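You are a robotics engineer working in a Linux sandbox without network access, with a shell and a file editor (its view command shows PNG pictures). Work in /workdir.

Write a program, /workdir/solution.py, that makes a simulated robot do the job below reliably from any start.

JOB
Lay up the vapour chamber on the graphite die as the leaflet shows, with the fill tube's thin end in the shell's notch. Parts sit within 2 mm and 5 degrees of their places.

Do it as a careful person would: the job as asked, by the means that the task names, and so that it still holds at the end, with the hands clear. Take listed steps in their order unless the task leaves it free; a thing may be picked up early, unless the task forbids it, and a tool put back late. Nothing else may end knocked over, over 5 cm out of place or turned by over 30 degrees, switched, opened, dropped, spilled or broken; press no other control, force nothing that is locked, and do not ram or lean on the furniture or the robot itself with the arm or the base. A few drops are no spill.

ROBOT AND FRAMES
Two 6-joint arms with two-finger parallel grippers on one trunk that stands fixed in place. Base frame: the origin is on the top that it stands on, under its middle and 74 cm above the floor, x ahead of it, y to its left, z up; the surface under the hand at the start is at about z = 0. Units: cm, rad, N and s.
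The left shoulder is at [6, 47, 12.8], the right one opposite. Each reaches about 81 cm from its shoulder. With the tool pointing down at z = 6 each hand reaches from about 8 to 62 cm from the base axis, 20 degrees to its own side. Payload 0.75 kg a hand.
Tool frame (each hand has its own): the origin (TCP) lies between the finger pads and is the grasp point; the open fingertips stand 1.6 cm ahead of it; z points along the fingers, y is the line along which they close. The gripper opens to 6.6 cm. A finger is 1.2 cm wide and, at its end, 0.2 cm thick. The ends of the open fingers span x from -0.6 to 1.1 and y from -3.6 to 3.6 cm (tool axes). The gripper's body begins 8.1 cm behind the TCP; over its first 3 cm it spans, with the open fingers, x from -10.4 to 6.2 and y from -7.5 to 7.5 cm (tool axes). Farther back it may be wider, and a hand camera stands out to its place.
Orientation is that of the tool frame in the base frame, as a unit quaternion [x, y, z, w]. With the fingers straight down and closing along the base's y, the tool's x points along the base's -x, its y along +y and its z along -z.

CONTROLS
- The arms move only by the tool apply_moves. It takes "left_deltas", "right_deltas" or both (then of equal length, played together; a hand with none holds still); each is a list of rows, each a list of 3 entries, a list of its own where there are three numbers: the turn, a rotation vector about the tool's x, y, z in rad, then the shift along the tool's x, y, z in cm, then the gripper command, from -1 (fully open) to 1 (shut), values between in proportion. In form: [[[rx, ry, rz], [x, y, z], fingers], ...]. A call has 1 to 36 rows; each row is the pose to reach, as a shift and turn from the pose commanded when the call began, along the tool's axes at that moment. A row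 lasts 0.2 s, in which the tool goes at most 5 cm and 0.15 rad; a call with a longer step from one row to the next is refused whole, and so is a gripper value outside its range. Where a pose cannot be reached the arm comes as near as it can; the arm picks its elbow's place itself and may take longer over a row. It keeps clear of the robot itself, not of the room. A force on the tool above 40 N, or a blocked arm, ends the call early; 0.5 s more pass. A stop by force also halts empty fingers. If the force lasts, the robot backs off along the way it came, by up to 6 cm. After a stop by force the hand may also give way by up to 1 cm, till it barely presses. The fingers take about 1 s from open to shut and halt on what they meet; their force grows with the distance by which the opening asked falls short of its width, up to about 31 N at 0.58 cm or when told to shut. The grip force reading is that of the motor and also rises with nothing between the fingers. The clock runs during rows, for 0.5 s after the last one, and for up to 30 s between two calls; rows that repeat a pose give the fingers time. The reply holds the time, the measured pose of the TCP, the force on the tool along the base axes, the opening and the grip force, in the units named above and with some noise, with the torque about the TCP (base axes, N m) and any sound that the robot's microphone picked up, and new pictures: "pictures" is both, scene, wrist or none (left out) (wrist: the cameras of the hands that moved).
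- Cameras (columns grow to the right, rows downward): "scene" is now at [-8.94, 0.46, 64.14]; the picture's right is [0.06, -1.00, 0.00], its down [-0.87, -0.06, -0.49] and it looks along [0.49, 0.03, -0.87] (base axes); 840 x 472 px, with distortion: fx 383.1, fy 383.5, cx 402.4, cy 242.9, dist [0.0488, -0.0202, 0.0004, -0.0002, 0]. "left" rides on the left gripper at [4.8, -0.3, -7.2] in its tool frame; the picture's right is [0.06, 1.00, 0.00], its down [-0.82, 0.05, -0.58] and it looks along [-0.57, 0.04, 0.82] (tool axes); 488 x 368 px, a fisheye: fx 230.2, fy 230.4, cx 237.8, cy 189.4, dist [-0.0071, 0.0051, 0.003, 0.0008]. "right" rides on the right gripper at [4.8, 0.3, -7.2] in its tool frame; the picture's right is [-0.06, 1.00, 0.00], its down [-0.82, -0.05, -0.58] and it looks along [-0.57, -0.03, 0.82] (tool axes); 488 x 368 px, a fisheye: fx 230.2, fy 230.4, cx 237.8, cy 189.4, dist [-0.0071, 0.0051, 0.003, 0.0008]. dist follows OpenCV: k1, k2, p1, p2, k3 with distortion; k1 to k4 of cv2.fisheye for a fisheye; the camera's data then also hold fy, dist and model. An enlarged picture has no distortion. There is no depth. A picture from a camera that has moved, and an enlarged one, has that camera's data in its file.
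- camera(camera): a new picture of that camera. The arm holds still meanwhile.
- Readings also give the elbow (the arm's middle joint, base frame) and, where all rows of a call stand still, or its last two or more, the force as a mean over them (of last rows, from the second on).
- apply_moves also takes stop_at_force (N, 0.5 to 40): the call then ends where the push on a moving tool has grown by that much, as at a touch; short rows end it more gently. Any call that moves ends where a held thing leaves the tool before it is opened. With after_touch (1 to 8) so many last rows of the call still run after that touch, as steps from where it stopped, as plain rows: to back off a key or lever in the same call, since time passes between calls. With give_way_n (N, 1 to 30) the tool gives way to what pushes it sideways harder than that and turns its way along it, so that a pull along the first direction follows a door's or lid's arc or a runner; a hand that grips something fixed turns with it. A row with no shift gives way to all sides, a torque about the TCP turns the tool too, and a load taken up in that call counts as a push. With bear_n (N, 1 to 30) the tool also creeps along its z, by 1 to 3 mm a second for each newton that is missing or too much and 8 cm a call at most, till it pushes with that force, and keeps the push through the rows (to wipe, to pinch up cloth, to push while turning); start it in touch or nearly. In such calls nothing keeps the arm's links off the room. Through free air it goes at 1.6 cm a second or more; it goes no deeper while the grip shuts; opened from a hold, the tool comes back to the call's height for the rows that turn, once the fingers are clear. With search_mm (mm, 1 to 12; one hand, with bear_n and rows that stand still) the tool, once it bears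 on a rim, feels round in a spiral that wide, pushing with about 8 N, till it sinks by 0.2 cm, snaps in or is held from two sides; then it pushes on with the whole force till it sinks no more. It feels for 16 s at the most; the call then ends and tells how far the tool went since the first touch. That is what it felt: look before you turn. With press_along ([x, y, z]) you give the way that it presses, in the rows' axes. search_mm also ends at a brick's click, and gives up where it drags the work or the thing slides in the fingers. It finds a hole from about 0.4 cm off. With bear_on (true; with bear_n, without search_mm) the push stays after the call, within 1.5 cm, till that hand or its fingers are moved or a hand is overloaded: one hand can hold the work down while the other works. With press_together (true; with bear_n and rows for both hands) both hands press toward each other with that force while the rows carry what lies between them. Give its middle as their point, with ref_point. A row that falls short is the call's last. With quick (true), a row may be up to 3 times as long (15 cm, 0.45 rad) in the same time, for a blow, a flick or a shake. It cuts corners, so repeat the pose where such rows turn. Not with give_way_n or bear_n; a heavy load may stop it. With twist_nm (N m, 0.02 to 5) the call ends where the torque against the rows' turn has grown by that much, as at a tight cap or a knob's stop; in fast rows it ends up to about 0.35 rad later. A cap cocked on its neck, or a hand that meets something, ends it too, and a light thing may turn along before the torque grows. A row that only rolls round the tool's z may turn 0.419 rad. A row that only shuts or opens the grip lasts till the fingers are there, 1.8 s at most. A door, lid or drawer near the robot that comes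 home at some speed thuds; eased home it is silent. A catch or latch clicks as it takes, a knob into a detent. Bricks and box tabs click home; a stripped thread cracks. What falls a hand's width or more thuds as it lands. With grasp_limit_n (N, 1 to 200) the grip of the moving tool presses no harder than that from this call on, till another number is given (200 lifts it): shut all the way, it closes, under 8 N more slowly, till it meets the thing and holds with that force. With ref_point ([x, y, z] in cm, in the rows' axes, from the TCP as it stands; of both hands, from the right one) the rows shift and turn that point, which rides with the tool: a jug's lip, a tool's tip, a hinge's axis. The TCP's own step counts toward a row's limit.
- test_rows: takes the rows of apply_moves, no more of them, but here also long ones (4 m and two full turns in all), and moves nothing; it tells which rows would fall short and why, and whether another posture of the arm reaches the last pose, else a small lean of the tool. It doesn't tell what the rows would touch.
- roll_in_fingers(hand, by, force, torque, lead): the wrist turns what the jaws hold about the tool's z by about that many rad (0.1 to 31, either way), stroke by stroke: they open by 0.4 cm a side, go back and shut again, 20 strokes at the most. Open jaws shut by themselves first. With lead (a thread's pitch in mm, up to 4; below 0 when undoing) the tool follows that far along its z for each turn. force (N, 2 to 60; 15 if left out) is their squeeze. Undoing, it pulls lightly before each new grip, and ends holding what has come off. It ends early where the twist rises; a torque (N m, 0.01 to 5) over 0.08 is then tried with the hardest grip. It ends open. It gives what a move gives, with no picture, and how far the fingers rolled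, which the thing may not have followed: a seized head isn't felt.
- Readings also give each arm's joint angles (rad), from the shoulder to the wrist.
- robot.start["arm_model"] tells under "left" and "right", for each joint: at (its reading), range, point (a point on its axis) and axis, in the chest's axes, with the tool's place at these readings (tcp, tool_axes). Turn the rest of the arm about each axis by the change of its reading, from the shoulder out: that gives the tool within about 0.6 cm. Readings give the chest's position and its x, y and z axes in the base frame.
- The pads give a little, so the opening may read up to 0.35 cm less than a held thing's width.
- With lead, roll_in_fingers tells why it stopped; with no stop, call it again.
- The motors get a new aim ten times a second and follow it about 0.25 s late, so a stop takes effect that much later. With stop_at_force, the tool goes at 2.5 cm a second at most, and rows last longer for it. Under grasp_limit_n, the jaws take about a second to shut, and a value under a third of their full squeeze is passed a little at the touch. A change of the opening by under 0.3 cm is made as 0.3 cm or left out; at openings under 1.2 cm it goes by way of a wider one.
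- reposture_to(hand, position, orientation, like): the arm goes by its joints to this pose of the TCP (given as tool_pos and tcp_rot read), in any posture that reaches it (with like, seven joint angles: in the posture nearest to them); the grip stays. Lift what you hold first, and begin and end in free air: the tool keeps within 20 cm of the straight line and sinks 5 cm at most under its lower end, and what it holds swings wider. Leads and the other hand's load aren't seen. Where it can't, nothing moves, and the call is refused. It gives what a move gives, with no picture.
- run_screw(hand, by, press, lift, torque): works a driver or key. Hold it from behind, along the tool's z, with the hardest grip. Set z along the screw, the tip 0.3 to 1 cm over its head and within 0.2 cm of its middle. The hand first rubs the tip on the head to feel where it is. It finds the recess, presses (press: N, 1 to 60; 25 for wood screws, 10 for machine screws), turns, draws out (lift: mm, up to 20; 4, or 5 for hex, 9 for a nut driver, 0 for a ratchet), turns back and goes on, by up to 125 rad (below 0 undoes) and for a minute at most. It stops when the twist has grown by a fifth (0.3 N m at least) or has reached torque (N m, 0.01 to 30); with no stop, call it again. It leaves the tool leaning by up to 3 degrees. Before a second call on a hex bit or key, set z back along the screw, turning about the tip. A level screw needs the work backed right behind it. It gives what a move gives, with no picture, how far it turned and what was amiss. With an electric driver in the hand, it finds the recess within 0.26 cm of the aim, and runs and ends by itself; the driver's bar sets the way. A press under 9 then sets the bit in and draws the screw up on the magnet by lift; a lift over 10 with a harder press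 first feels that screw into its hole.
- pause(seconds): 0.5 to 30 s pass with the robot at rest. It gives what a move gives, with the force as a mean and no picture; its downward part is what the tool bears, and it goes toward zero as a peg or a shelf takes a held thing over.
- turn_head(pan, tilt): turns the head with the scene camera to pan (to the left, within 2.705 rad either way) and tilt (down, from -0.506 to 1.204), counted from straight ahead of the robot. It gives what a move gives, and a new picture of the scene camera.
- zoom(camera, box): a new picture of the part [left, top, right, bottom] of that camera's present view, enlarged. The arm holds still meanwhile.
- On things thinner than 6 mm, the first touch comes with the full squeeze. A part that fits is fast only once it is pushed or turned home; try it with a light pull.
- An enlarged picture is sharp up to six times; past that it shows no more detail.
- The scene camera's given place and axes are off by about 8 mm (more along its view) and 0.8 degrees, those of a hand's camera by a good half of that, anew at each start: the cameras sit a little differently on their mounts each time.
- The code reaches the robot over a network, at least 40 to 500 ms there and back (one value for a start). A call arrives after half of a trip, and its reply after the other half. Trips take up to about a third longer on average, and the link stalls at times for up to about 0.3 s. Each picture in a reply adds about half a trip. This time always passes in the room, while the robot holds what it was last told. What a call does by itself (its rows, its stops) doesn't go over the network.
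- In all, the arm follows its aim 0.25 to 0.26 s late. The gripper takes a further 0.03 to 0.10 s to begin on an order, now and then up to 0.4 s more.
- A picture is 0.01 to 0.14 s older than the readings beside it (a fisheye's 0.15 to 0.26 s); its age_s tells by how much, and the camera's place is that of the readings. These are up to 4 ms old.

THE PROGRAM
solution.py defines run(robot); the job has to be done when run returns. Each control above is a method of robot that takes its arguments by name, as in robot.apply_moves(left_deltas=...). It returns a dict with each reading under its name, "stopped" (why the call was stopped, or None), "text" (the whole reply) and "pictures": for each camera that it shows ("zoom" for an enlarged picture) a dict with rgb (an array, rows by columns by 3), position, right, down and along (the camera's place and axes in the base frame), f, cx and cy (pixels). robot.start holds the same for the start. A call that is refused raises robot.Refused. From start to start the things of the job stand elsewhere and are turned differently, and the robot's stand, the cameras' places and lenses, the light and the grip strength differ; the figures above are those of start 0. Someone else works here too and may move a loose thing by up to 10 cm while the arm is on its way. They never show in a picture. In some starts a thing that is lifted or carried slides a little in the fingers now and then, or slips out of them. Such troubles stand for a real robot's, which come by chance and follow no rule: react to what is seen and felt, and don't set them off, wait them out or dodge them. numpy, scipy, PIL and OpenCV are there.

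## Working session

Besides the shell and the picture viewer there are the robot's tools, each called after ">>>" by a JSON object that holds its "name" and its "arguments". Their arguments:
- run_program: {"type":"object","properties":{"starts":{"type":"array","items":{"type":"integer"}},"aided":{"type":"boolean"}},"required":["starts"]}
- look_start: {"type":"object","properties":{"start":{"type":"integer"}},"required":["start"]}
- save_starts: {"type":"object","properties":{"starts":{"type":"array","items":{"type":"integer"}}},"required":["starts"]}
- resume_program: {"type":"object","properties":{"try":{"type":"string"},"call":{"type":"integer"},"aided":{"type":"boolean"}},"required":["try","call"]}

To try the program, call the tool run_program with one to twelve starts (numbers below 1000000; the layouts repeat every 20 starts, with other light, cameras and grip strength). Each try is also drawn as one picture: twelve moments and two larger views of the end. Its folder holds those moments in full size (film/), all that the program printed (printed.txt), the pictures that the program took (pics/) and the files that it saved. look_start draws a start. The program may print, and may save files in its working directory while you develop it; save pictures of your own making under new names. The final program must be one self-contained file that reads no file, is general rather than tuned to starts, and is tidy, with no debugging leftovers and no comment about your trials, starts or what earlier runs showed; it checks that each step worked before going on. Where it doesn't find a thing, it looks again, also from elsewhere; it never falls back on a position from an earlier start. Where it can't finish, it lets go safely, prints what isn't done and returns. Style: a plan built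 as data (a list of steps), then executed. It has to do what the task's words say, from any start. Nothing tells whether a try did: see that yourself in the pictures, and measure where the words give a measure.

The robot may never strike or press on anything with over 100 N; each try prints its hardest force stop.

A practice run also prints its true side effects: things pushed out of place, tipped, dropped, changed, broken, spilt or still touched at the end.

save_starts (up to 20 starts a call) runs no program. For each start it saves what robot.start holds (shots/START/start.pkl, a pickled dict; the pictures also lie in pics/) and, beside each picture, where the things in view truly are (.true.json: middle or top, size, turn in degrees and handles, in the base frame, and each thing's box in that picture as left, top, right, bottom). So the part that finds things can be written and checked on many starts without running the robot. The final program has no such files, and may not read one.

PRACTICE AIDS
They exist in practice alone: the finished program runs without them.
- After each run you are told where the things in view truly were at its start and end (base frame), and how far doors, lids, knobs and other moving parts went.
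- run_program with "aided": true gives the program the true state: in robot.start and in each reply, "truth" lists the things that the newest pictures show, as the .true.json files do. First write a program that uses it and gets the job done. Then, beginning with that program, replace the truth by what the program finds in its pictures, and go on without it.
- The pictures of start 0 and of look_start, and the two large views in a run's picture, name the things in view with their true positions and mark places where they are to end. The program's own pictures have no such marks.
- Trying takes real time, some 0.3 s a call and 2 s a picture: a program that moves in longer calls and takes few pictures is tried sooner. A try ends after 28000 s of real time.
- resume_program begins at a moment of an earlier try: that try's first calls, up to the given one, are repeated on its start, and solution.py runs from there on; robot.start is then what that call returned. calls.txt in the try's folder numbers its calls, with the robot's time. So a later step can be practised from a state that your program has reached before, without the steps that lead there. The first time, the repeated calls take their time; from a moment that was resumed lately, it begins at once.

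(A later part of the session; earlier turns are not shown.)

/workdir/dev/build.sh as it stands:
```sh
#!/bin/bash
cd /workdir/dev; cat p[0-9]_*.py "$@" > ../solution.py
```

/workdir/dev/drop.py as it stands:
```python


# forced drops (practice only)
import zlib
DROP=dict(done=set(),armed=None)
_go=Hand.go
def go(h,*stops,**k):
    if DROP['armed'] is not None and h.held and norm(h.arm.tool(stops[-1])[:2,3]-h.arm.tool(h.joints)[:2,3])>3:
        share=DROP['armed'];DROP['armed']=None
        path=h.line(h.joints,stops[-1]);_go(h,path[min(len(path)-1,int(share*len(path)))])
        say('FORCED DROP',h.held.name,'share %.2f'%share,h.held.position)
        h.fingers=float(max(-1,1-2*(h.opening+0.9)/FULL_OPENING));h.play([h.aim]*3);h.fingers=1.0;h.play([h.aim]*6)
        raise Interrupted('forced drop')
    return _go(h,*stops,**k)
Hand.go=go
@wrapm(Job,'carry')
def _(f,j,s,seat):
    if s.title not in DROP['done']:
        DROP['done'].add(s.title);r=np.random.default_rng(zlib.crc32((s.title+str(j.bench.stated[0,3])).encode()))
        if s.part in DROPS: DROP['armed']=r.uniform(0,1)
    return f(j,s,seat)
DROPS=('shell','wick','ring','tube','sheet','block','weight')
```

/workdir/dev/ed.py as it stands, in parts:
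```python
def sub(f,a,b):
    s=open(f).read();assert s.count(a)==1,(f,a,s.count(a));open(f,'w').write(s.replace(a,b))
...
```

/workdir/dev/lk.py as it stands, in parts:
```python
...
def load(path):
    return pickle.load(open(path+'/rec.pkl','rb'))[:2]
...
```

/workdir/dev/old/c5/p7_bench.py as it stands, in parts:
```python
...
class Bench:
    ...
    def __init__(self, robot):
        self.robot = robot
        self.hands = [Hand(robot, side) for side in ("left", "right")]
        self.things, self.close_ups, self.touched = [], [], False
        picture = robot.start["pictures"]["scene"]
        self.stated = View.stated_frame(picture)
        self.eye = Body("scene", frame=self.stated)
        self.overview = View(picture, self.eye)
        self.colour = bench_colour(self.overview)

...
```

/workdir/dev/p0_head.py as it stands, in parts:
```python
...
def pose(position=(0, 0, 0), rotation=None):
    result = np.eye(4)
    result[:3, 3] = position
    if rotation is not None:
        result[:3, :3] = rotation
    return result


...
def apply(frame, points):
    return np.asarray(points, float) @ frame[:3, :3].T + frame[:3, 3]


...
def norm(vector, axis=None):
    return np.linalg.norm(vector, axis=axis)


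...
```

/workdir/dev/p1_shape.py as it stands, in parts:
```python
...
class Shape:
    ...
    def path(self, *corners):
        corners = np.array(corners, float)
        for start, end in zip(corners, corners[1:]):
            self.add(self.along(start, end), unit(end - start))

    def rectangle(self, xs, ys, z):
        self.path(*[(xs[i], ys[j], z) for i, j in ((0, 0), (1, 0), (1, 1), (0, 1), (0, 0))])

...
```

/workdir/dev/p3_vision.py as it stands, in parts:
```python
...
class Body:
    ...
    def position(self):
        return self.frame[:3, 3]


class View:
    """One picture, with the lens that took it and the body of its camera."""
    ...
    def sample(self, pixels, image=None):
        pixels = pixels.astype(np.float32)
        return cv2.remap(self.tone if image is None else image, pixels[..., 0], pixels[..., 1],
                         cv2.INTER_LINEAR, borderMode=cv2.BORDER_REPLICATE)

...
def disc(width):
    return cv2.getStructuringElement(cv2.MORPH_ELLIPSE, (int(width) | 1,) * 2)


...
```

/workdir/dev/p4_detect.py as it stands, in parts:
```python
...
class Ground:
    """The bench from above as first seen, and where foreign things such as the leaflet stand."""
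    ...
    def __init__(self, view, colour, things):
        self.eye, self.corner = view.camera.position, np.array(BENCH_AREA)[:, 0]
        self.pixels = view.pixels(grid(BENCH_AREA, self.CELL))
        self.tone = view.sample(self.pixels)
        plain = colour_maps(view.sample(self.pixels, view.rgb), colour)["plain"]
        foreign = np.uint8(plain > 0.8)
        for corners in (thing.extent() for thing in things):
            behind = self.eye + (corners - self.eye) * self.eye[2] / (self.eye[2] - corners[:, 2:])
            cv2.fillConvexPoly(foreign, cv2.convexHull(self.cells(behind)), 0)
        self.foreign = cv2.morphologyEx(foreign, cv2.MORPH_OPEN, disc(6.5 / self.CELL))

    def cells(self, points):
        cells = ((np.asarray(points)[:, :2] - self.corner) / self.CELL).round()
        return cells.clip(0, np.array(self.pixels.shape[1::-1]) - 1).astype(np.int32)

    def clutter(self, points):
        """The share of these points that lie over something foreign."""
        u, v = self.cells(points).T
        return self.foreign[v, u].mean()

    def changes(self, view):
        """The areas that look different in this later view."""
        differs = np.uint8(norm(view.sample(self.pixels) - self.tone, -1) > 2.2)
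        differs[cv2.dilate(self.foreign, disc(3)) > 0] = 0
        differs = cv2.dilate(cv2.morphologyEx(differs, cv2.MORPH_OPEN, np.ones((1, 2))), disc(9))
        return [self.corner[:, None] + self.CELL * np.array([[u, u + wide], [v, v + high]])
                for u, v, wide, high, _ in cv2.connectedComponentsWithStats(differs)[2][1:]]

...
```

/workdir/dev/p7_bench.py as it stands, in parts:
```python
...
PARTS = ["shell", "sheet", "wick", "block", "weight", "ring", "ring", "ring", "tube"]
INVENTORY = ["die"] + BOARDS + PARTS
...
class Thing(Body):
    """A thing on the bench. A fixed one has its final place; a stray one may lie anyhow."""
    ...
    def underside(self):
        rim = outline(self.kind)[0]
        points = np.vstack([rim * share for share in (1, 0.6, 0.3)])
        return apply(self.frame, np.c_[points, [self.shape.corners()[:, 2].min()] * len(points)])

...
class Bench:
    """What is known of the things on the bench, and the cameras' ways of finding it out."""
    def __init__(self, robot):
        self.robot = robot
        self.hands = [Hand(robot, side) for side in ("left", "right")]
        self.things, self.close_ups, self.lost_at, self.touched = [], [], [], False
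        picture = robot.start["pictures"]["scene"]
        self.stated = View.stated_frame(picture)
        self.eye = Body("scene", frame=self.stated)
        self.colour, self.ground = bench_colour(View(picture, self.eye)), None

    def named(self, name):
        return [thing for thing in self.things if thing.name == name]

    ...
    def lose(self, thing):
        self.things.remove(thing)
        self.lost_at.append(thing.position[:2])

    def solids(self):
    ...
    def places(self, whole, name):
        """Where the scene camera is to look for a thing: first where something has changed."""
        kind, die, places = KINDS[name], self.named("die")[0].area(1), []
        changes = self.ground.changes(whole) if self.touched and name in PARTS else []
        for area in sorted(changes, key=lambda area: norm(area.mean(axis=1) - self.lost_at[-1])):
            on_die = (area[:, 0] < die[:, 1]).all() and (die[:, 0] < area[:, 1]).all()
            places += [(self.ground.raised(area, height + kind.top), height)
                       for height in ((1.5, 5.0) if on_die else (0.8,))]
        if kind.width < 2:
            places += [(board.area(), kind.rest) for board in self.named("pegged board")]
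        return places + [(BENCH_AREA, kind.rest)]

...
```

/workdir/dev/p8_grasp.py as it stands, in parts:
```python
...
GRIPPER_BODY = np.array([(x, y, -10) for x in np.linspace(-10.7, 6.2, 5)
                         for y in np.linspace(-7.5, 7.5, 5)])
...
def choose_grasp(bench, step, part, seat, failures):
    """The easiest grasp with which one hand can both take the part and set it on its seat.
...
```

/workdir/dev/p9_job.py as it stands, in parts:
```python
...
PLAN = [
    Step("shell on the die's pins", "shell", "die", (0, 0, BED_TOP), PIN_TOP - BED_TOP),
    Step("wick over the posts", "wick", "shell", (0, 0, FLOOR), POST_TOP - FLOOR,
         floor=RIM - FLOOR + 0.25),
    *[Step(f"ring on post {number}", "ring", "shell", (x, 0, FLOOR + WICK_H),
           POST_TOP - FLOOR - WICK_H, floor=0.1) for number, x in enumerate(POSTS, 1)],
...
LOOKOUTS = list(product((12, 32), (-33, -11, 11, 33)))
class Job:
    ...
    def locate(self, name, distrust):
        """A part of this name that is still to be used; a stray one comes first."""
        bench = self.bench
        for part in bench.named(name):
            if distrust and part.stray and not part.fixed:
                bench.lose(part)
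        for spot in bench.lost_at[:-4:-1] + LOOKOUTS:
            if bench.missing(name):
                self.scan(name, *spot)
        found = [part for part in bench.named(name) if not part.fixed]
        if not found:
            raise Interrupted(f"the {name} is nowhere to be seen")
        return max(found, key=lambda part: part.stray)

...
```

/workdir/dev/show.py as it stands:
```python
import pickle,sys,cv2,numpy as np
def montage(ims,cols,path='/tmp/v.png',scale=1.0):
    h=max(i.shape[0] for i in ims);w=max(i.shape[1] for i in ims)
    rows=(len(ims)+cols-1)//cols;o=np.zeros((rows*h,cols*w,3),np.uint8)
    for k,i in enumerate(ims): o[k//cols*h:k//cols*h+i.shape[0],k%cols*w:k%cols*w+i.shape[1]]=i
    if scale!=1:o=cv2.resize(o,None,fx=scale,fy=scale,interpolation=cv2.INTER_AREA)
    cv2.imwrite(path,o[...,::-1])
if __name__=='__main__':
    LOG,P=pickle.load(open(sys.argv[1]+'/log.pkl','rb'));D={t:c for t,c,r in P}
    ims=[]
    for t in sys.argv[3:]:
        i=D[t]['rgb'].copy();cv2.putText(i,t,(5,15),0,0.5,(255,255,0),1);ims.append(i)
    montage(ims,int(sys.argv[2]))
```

```bash
cd /workdir/dev; export OMP_NUM_THREADS=1 OPENBLAS_NUM_THREADS=1; ./build.sh dbg.py; python -c "import sys; sys.path.insert(0,'..'); import solution; print('ok')"; cat t5.py ts.py t2.py rp.py sv.py lk.py ev.sh lg.sh pic.py ed.py; ls /workdir /workdir/shots | head -60
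```

```text
ok
from dv import *
import glob
# first survey on recorded pictures + way-round / seat checks
for r in sys.argv[1:]:
    REC,LOOKS,SURV=pickle.load(open('../runs/%s/rec.pkl'%r,'rb'))
    class R: start=REC[0][2]
    b=Bench(R);S=SURV[0]
    V=[View(list(REC[i][2]['pictures'].values())[0],b.eye) for i in range(S['call']+1,S['end']+1)]
    def cu(w,p,margin=6):
        v=max([v for v in V if v.inside(v.pixels(p),2).all()] or V[:1],key=lambda v:v.focal[0])
        if v not in b.close_ups: b.close_ups.append(v)
        return v
    b.close_up=cu;b.picture=lambda c:V[0]
    _s=b.settle;sc=[]
    def st(v,t): s=_s(v,t);sc.append('%s %.2f'%(t.name[:4],s));return s
    b.settle=st
    b.survey();print(r,sc)
    for t in b.things: print('  ',t.name,t.position,round(np.degrees(yaw_of(t.frame))))
    pb=b.named('pegged board')[0];print(apply(inverse(pb.frame),[t.position for t in b.named('ring')]))
    b.touched=True
    for s in PLAN:
        p=[t for t in b.named(s.part) if not t.fixed][0];seat=b.named(s.on)[0].frame@pose(s.seat);t0=time.time()
        g=choose_grasp(b,s,p,seat,0);print('   ',s.part,g.hand.side,'%.2f'%g.cost,g.tips[:3,2],'%.1fs'%(time.time()-t0));p.frame=seat;p.fixed=True
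from lk import *
import glob
# stray fit on recorded survey pictures
REC,LOOKS,SURV=pickle.load(open('../runs/013_start1/rec.pkl','rb'))
class R: start=REC[0][2]
b=Bench(R);S=SURV[-1];b.eye.frame=S['eye'];b.things=[Thing(n,f) for n,f,x in S['things'] if n!='sheet'];b.touched=True
for t,(n,f,x) in zip(b.things,[z for z in S['things'] if z[0]!='sheet']): t.fixed=x
V=[View(list(REC[i][2]['pictures'].values())[0],b.eye) for i in range(311,318)]
b.close_up=lambda w,p,margin=6: max([v for v in V if v.inside(v.pixels(p),2).all()],key=lambda v:v.focal[0])
_s=b.settle
def st(v,t):
    t0=time.time();p=t.position;s=_s(v,t);print(p,'->',t.position,np.degrees(yaw_of(t.frame)),np.degrees(tilt_of(t.frame)),s,time.time()-t0);return s
b.settle=st
print(b.find('sheet',V[0],[BENCH_AREA],[1.8]))
tr=matched(V[5],b.things,b.things);montage([overlay(V[5],tr,'',2)],1)
from dv import *
L=pickle.load(open('lay.pkl','rb'))
class R: pass
for s in range(int(sys.argv[1]),int(sys.argv[2])):
    r=R();r.start=pickle.load(open(f'../shots/{s}/start.pkl','rb'));b=Bench(r);b.eye.frame=L[s]['eye'];b.colour=bench_colour(b.overview)
    b.things=[Thing('die',L[s]['die'])]+[Thing(n,f) for n,f in L[s]['things']];o=[];t0=time.time()
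    for st in PLAN:
        n=st.part;p=[t for t in b.named(n) if not t.fixed][0];seat=b.named(st.on)[0].frame@pose(st.seat)
        try:
            g=choose_grasp(b,st,p,seat);A=p.frame@g.at_pick@g.tips;B=seat@g.at_seat@g.tips
            o.append('%s %s %.1f %d/%d'%(n[:4],g.hand.side[0],g.cost,np.degrees(np.arccos(-A[2,2].clip(-1,1))),np.degrees(np.arccos(-B[2,2].clip(-1,1)))))
        except Interrupted as e: o.append(n+' NONE')
        p.frame=seat;p.fixed=True
    print(s,' | '.join(o),'%.0fs'%(time.time()-t0),flush=True)
"""replay: python rp.py run hookfile"""
import sys,glob,pickle,os
d=os.path.abspath(glob.glob('/workdir/runs/'+sys.argv[1]+'*')[0]);RR=pickle.load(open(d+'/rec.pkl','rb'))[0]
class Fake:
    start=RR[0][2];i=0
    class Refused(Exception): pass
    def __getattr__(s,n):
        def g(**k):
            s.i+=1;assert RR[s.i][0]==n,(s.i,n,RR[s.i][0]);return RR[s.i][2]
        return g
exec(open(d+'/solution.py').read())
if len(sys.argv)>2: exec(open(sys.argv[2]).read())
os.chdir('/tmp');_run(Tap(Fake()))
from dv import *
import glob
REC,LOOKS,SURV=pickle.load(open(glob.glob('../runs/'+sys.argv[1]+'*')[0]+'/rec.pkl','rb'))
S=SURV[int(sys.argv[2])];eye=Body('scene',None,S['eye']);things=[Thing(n,f) for n,f,x in S['things']]
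ims=[]
for i in range(S['call']+1,S['end']+1):
    if REC[i][2].get('pictures'):
        v=View(list(REC[i][2]['pictures'].values())[0],eye);tr=traces_of([v],things,things)
        for t in tr:t.match(2)
        ims.append(overlay(v,[] if 'raw' in sys.argv else tr,str(i)))
montage(ims,min(3,len(ims)))
from dv import *
def load(path):
    return pickle.load(open(path+'/rec.pkl','rb'))[:2]
def rebuild(REC,L,key='things'):
    cam=Body(L['side'],None,L['camera']);things=[Thing(n,f) for n,f,x in L[key]]
    for t,(n,f,x) in zip(things,L[key]): t.fixed=x
    jaws=Body('jaws',jaws_shape(L['opening']),L['jaws'])
    views=[View(list(REC[i][2]['pictures'].values())[0],cam) for i in range(L['call']+1,L['end']+1) if REC[i][2].get('pictures')]
    return cam,things,jaws,views
if __name__=='__main__':
    import glob
    REC,LOOKS=load(glob.glob('../runs/'+sys.argv[1]+'*')[0]);ims=[];raw='raw' in sys.argv;only='z' in sys.argv
    for a in sys.argv[2:]:
        if not a.isdigit(): continue
        L=[l for l in LOOKS if l['end']==int(a)][0];cam,things,jaws,views=rebuild(REC,L)
        for v in views[only:]:
            tr=traces_of([v],things+[jaws],things+[jaws])
            for t in tr: t.match(2)
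            ims.append(overlay(v,[] if raw else tr,a))
    montage(ims,min(4,len(ims)))
#!/bin/bash
# short event list of runs
for d in /workdir/runs/$1*; do echo "== $(basename $d)"; grep -E "STRAY$|TRUTH|lower False|VERIFY|RECOVER|REFUSED|^[a-z].*: |real |Not done|Traceback|Error|SCAN|FORCED|wiggle|TEXT" $d/printed.txt | grep -v "  thing" | grep -vE "${X:-zzzz}" | cut -c1-${W:-170}; done
#!/bin/bash
# lg.sh run [pattern]: filtered log
grep -v "joints allow a turn" /workdir/runs/$1*/printed.txt | cut -c1-${W:-250}
from dv import *
import glob
REC=pickle.load(open(glob.glob('../runs/'+sys.argv[1]+'*')[0]+'/rec.pkl','rb'))[0];ims=[]
for a in sys.argv[2:]:
    i=int(a)
    while not REC[i][2].get('pictures'): i+=1
    im=list(REC[i][2]['pictures'].values())[0]['rgb'].copy();cv2.putText(im,str(i),(5,15),0,0.5,(255,255,0),1);ims.append(im)
montage(ims,min(3,len(ims)))
def sub(f,a,b):
    s=open(f).read();assert s.count(a)==1,(f,a,s.count(a));open(f,'w').write(s.replace(a,b))
def cut(f,a,b,new):
    s=open(f).read();i=s.index(a);j=s.index(b,i) if b else len(s);open(f,'w').write(s[:i]+new+s[j:])
/workdir:
dev
pics
runs
shots
solution.py
start0

/workdir/shots:
0
1
10
11
12
13
14
15
16
17
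18
19
2
3
4
5
6
7
8
9
```

```bash
cd /workdir/dev; export OMP_NUM_THREADS=1 OPENBLAS_NUM_THREADS=1; cat dv.py; cat > g1.py <<'E'
from dv import *
L=pickle.load(open('lay.pkl','rb'))
class R: pass
ims=[]
for s in range(20):
    r=R();r.start=pickle.load(open(f'../shots/{s}/start.pkl','rb'));b=Bench(r);b.eye.frame=L[s]['eye']
    v=View(r.start['pictures']['scene'],b.eye)
    b.things=[Thing('die',L[s]['die'])]+[Thing(n,f) for n,f in L[s]['things']]
    G=Ground(v,b.colour,b.things)
    im=v.sample(G.pixels,v.rgb).copy()
    cs,_=cv2.findContours(G.foreign,cv2.RETR_LIST,cv2.CHAIN_APPROX_NONE);cv2.drawContours(im,cs,-1,(255,0,255),1)
    im=np.ascontiguousarray(im.transpose(1,0,2)[::-1,::-1]);cv2.putText(im,str(s),(5,15),0,0.5,(255,255,0),1)
    ims.append(im)
    if s==0: print([t.name for t in b.things])
montage(ims,5)
E
python g1.py
```

```text
import pickle,sys,time,os
D=os.path.dirname(os.path.abspath(__file__))
for f in sorted(x for x in os.listdir(D) if x[0]=='p' and x[1].isdigit()): exec(open(D+'/'+f).read())
np.set_printoptions(precision=3,suppress=True,linewidth=170)
from show import montage
def overlay(view,traces,label='',k=1):
    im=cv2.resize(view.rgb,None,fx=k,fy=k,interpolation=cv2.INTER_CUBIC).copy()
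    for t in traces:
        if t.view is not view: continue
        px=(t.project()[0]+.5)*k-.5
        for i,p in enumerate(px):
            ok=t.misses is not None and abs(t.misses[i])<1.2 and t.weights[i]>0
            cv2.circle(im,tuple(int(x) for x in (p*4).round()),3,(0,255,0) if ok else (255,0,0),-1,cv2.LINE_AA,2)
    cv2.putText(im,label,(5,15),0,0.5,(255,255,0),1)
    return im
['die', 'shell', 'wick', 'ring', 'ring', 'ring', 'tube', 'sheet', 'block', 'weight', 'ribbed board', 'pegged board']
```

View /tmp/v.png

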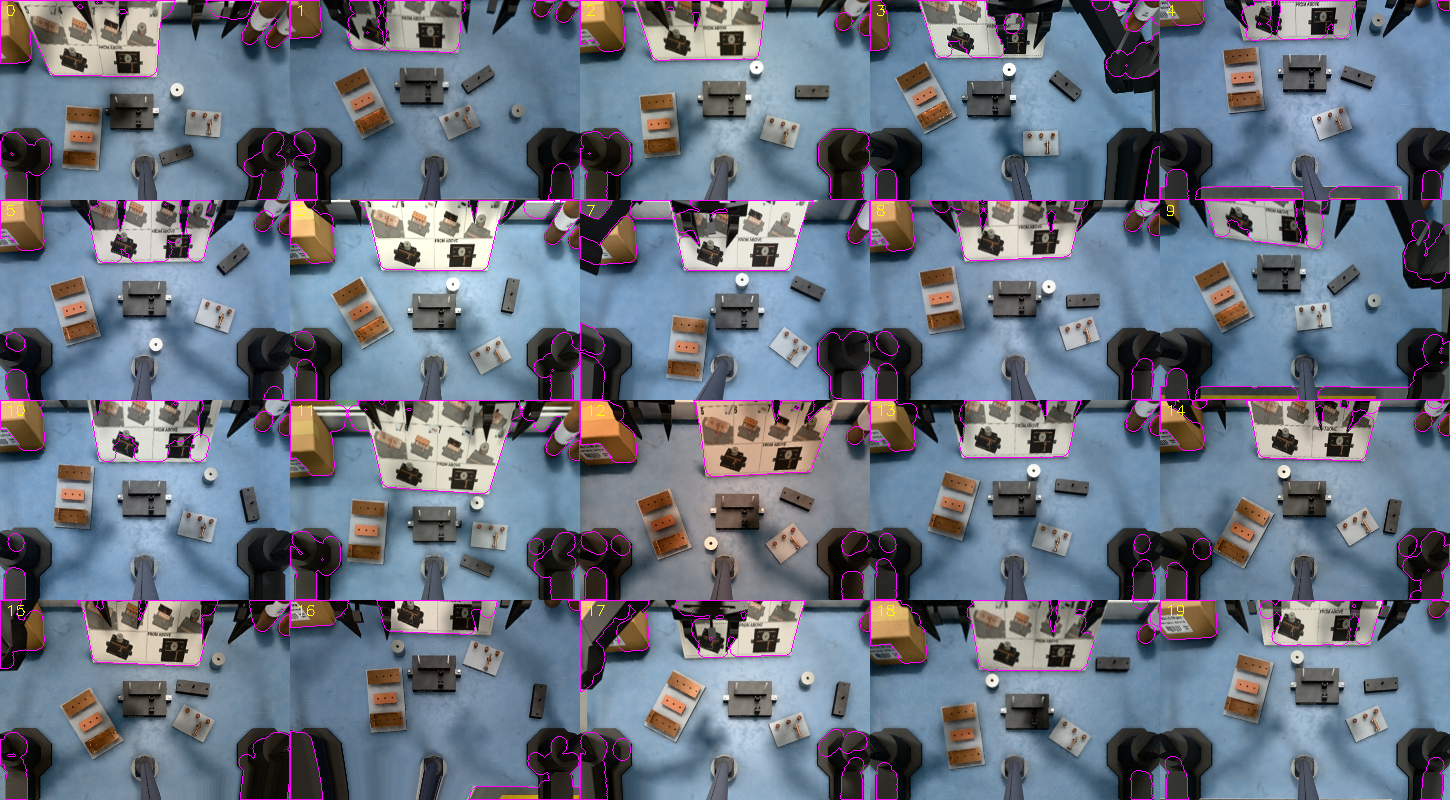

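```bash
cd /workdir/dev; export OMP_NUM_THREADS=1 OPENBLAS_NUM_THREADS=1; cat > g2.py <<'E'
from dv import *
import glob
ims=[]
for d in sorted(sum([glob.glob('../runs/%s*'%a) for a in sys.argv[1:]],[])):
    REC,LOOKS,SURV=pickle.load(open(d+'/rec.pkl','rb'))
    class R: start=REC[0][2]
    b=Bench(R);S=SURV[0];b.eye.frame=S['eye']
    def whole(S):
        i=[i for i in range(S['call']+1,S['end']+1) if REC[i][0]=='camera'][0]
        return View(REC[i][2]['pictures']['scene'],b.eye)
    v=whole(S);b.things=[Thing(n,f) for n,f,x in S['things']]
    G=Ground(v,b.colour,b.things)
    for k,S in list(enumerate(SURV))[1:6] or [(0,S)]:
        v=whole(S);im=v.sample(G.pixels,v.rgb).copy()
        cs,_=cv2.findContours(G.foreign,cv2.RETR_LIST,cv2.CHAIN_APPROX_NONE);cv2.drawContours(im,cs,-1,(255,0,255),1)
        for a in G.changes(v):
            c=G.cells(a.T);cv2.rectangle(im,tuple(map(int,c[0])),tuple(map(int,c[1])),(255,255,0),1)
        im=np.ascontiguousarray(im.transpose(1,0,2)[::-1,::-1]);cv2.putText(im,d[8:]+' %d'%k,(5,195),0,0.4,(255,255,0),1)
        ims.append(im)
montage(ims,5)
E
python g2.py 016 015
```

```text
(no output)
```

View /tmp/v.png

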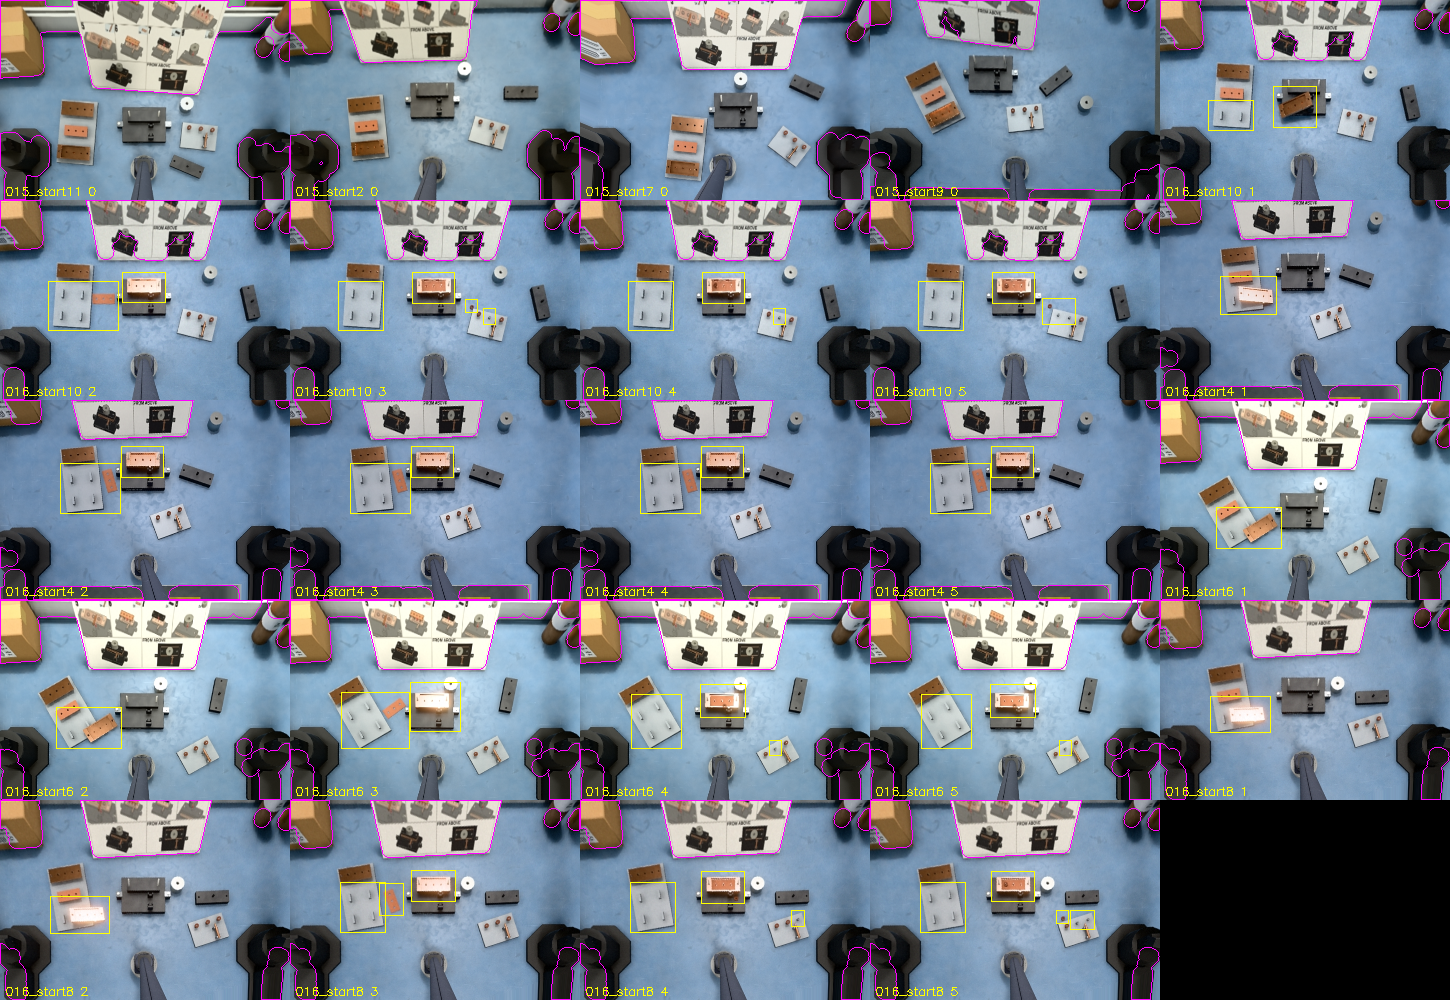

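```bash
cd /workdir/dev; export OMP_NUM_THREADS=1 OPENBLAS_NUM_THREADS=1; python - <<'E'
from ed import *
sub('p4_detect.py','''        self.foreign = cv2.morphologyEx(foreign, cv2.MORPH_OPEN, disc(6.5 / self.CELL))
''','''        foreign = cv2.morphologyEx(foreign, cv2.MORPH_OPEN, disc(7 / self.CELL))
        self.foreign = cv2.morphologyEx(foreign, cv2.MORPH_CLOSE, disc(14 / self.CELL))
''')
sub('p7_bench.py','''        self.things, self.close_ups, self.lost_at, self.touched = [], [], [], False
''','''        self.things, self.close_ups, self.touched = [], [], False
        self.lost_at = {name: [] for name in INVENTORY}
''')
sub('p7_bench.py','''        self.lost_at.append(thing.position[:2])
''','''        self.lost_at[thing.name] = [thing.position[:2]] + self.lost_at[thing.name][:2]
''')
sub('p7_bench.py','''        changes = self.ground.changes(whole) if self.touched and name in PARTS else []
        for area in sorted(changes, key=lambda area: norm(area.mean(axis=1) - self.lost_at[-1])):
''','''        changes = self.ground.changes(whole) if self.lost_at[name] and name in PARTS else []
        for area in sorted(changes, key=lambda a: norm(a.mean(axis=1) - self.lost_at[name][0])):
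''')
sub('p9_job.py','bench.lost_at[:-4:-1] + LOOKOUTS','bench.lost_at[name] + LOOKOUTS')
E
cat > t2.py <<'E'
from dv import *
L=pickle.load(open('lay.pkl','rb'))
class R: pass
for s in range(int(sys.argv[1]),int(sys.argv[2])):
    r=R();r.start=pickle.load(open(f'../shots/{s}/start.pkl','rb'));b=Bench(r);b.eye.frame=L[s]['eye']
    v=View(r.start['pictures']['scene'],b.eye)
    b.things=[Thing('die',L[s]['die'])]+[Thing(n,f) for n,f in L[s]['things']];o=[];t0=time.time()
    G=Ground(v,b.colour,[t for t in b.things if t.name not in PARTS])
    bad=[t.name for t in b.things if t.name in PARTS and G.clutter(t.underside())>0]
    b.ground=Ground(v,b.colour,b.things)
    for st in PLAN:
        n=st.part;p=[t for t in b.named(n) if not t.fixed][0];seat=b.named(st.on)[0].frame@pose(st.seat)
        try:
            g=choose_grasp(b,st,p,seat,0);A=p.frame@g.at_pick@g.tips;B=seat@g.at_seat@g.tips
            o.append('%s %s %.1f %d/%d c%.2f/%.2f'%(n[:2],g.hand.side[0],g.cost,np.degrees(np.arccos(-A[2,2].clip(-1,1))),np.degrees(np.arccos(-B[2,2].clip(-1,1))),b.ground.clutter(apply(A,GRIPPER_BODY)),b.ground.clutter(apply(B,GRIPPER_BODY))))
        except Interrupted as e: o.append(n+' NONE')
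        p.frame=seat;p.fixed=True
    print(s,bad,'|'.join(o).replace(' c0.00/0.00','').replace(' 0/0',''),'%.0fs'%(time.time()-t0),flush=True)
E
(python t2.py 0 10 > /tmp/a.txt &  python t2.py 10 20 > /tmp/b.txt; wait); cat /tmp/a.txt /tmp/b.txt
```

```text
0 [] sh l 0.0|wi l 0.0|ri r 1.2 11/11|ri r 0.2|ri r 0.0|tu r 0.1|sh l 0.1|bl r 0.2|we r 0.2 4s
1 [] sh l 0.0|wi l 0.0|ri l 0.0|ri l 1.2 11/11|ri r 1.2 11/11|tu r 0.1|sh l 0.1|bl r 1.6 11/11|we r 1.5 11/11 7s
2 [] sh l 0.0|wi l 0.0|ri r 0.2|ri r 0.0|ri r 0.0|tu r 0.1|sh l 0.1|bl r 0.1|we r 0.4 c0.08/0.00 2s
3 [] sh l 0.0|wi l 0.1|ri l 0.0|ri l 1.2 11/11|ri r 1.4 11/11|tu r 0.9 0/14|sh l 0.1|bl r 2.4 22/22|we l 0.2 6s
4 [] sh l 1.3 11/11|wi l 1.3 11/11|ri l 0.4|ri r 1.2 11/11|ri r 0.4|tu r 0.1|sh l 1.4 11/11|bl r 1.3 11/11|we r 1.2 11/11 8s
5 [] sh l 0.0|wi l 0.0|ri r 0.2|ri r 0.0|ri r 0.0|tu r 0.1|sh l 0.1|bl r 0.1|we l 0.0 2s
6 [] sh l 0.0|wi l 0.0|ri r 0.0|ri r 0.0|ri r 0.0|tu r 0.1|sh l 0.0|bl r 0.1|we r 0.1 2s
7 [] sh l 0.4|wi l 0.2|ri r 0.0|ri r 0.0|ri r 0.2 c0.04/0.00|tu r 0.1|sh l 0.3|bl r 0.1|we r 0.5 c0.12/0.00 3s
8 [] sh l 0.0|wi l 0.1|ri r 0.2|ri r 0.0|ri r 0.0|tu r 0.1|sh l 0.1|bl r 0.1|we r 0.0 2s
9 [] sh l 0.0|wi l 0.1|ri l 0.0|ri l 0.0|ri l 1.3 11/11|tu l 0.1|sh l 0.1|bl r 3.8 31/31|we r 3.4 31/31 8s
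10 [] sh l 0.1|wi l 0.1|ri r 0.2|ri r 0.0|ri r 0.0|tu r 0.1|sh l 0.1|bl r 0.0|we r 0.1 3s
11 [] sh l 0.0|wi l 0.0|ri r 0.0|ri r 0.0|ri r 0.0|tu r 0.1|sh l 0.1|bl r 0.0|we r 0.6 c0.12/0.00 3s
12 [] sh l 0.4|wi l 0.3|ri r 0.0|ri r 0.0|ri r 0.0|tu r 0.1|sh l 0.3|bl r 0.2|we r 0.0 3s
13 [] sh l 0.1|wi l 0.1|ri r 0.2|ri r 0.0|ri r 0.0|tu r 0.1|sh l 0.1|bl r 0.1|we r 0.3 c0.04/0.00 3s
14 [] sh l 0.1|wi l 0.1|ri r 0.2|ri r 0.0|ri r 0.0|tu r 0.1|sh l 0.1|bl r 0.2 c0.04/0.00|we l 0.1 3s
15 [] sh l 0.0|wi l 0.0|ri r 0.2|ri r 0.0|ri r 0.0|tu r 0.1|sh l 0.0|bl r 0.1|we r 0.3 c0.04/0.00 2s
16 [] sh l 1.3 11/11|wi l 1.3 11/11|ri r 2.2 11/11 c0.04/0.00|ri r 1.2 11/11|ri r 0.4|tu r 0.1|sh l 1.3 11/11|bl r 1.3 11/11|we l 1.3 11/11 9s
17 [] sh l 2.5 22/22|wi l 2.5 22/22|ri r 0.0|ri r 0.0|ri r 0.0|tu r 0.1|sh l 2.5 22/22|bl r 0.0|we r 0.0 5s
18 [] sh l 0.4|wi l 0.2|ri r 0.0|ri r 0.0|ri r 0.0|tu r 0.2|sh l 0.3|bl r 0.1|we l 0.6 c0.08/0.00 3s
19 [] sh l 1.6 11/11|wi l 1.6 11/11|ri r 0.0|ri r 0.0|ri r 0.0|tu r 0.1|sh l 1.6 11/11|bl r 0.1|we l 1.7 11/11 5s
```

```bash
cd /workdir/dev; ./build.sh dbg.py drop.py
```

```text
(no output)
```

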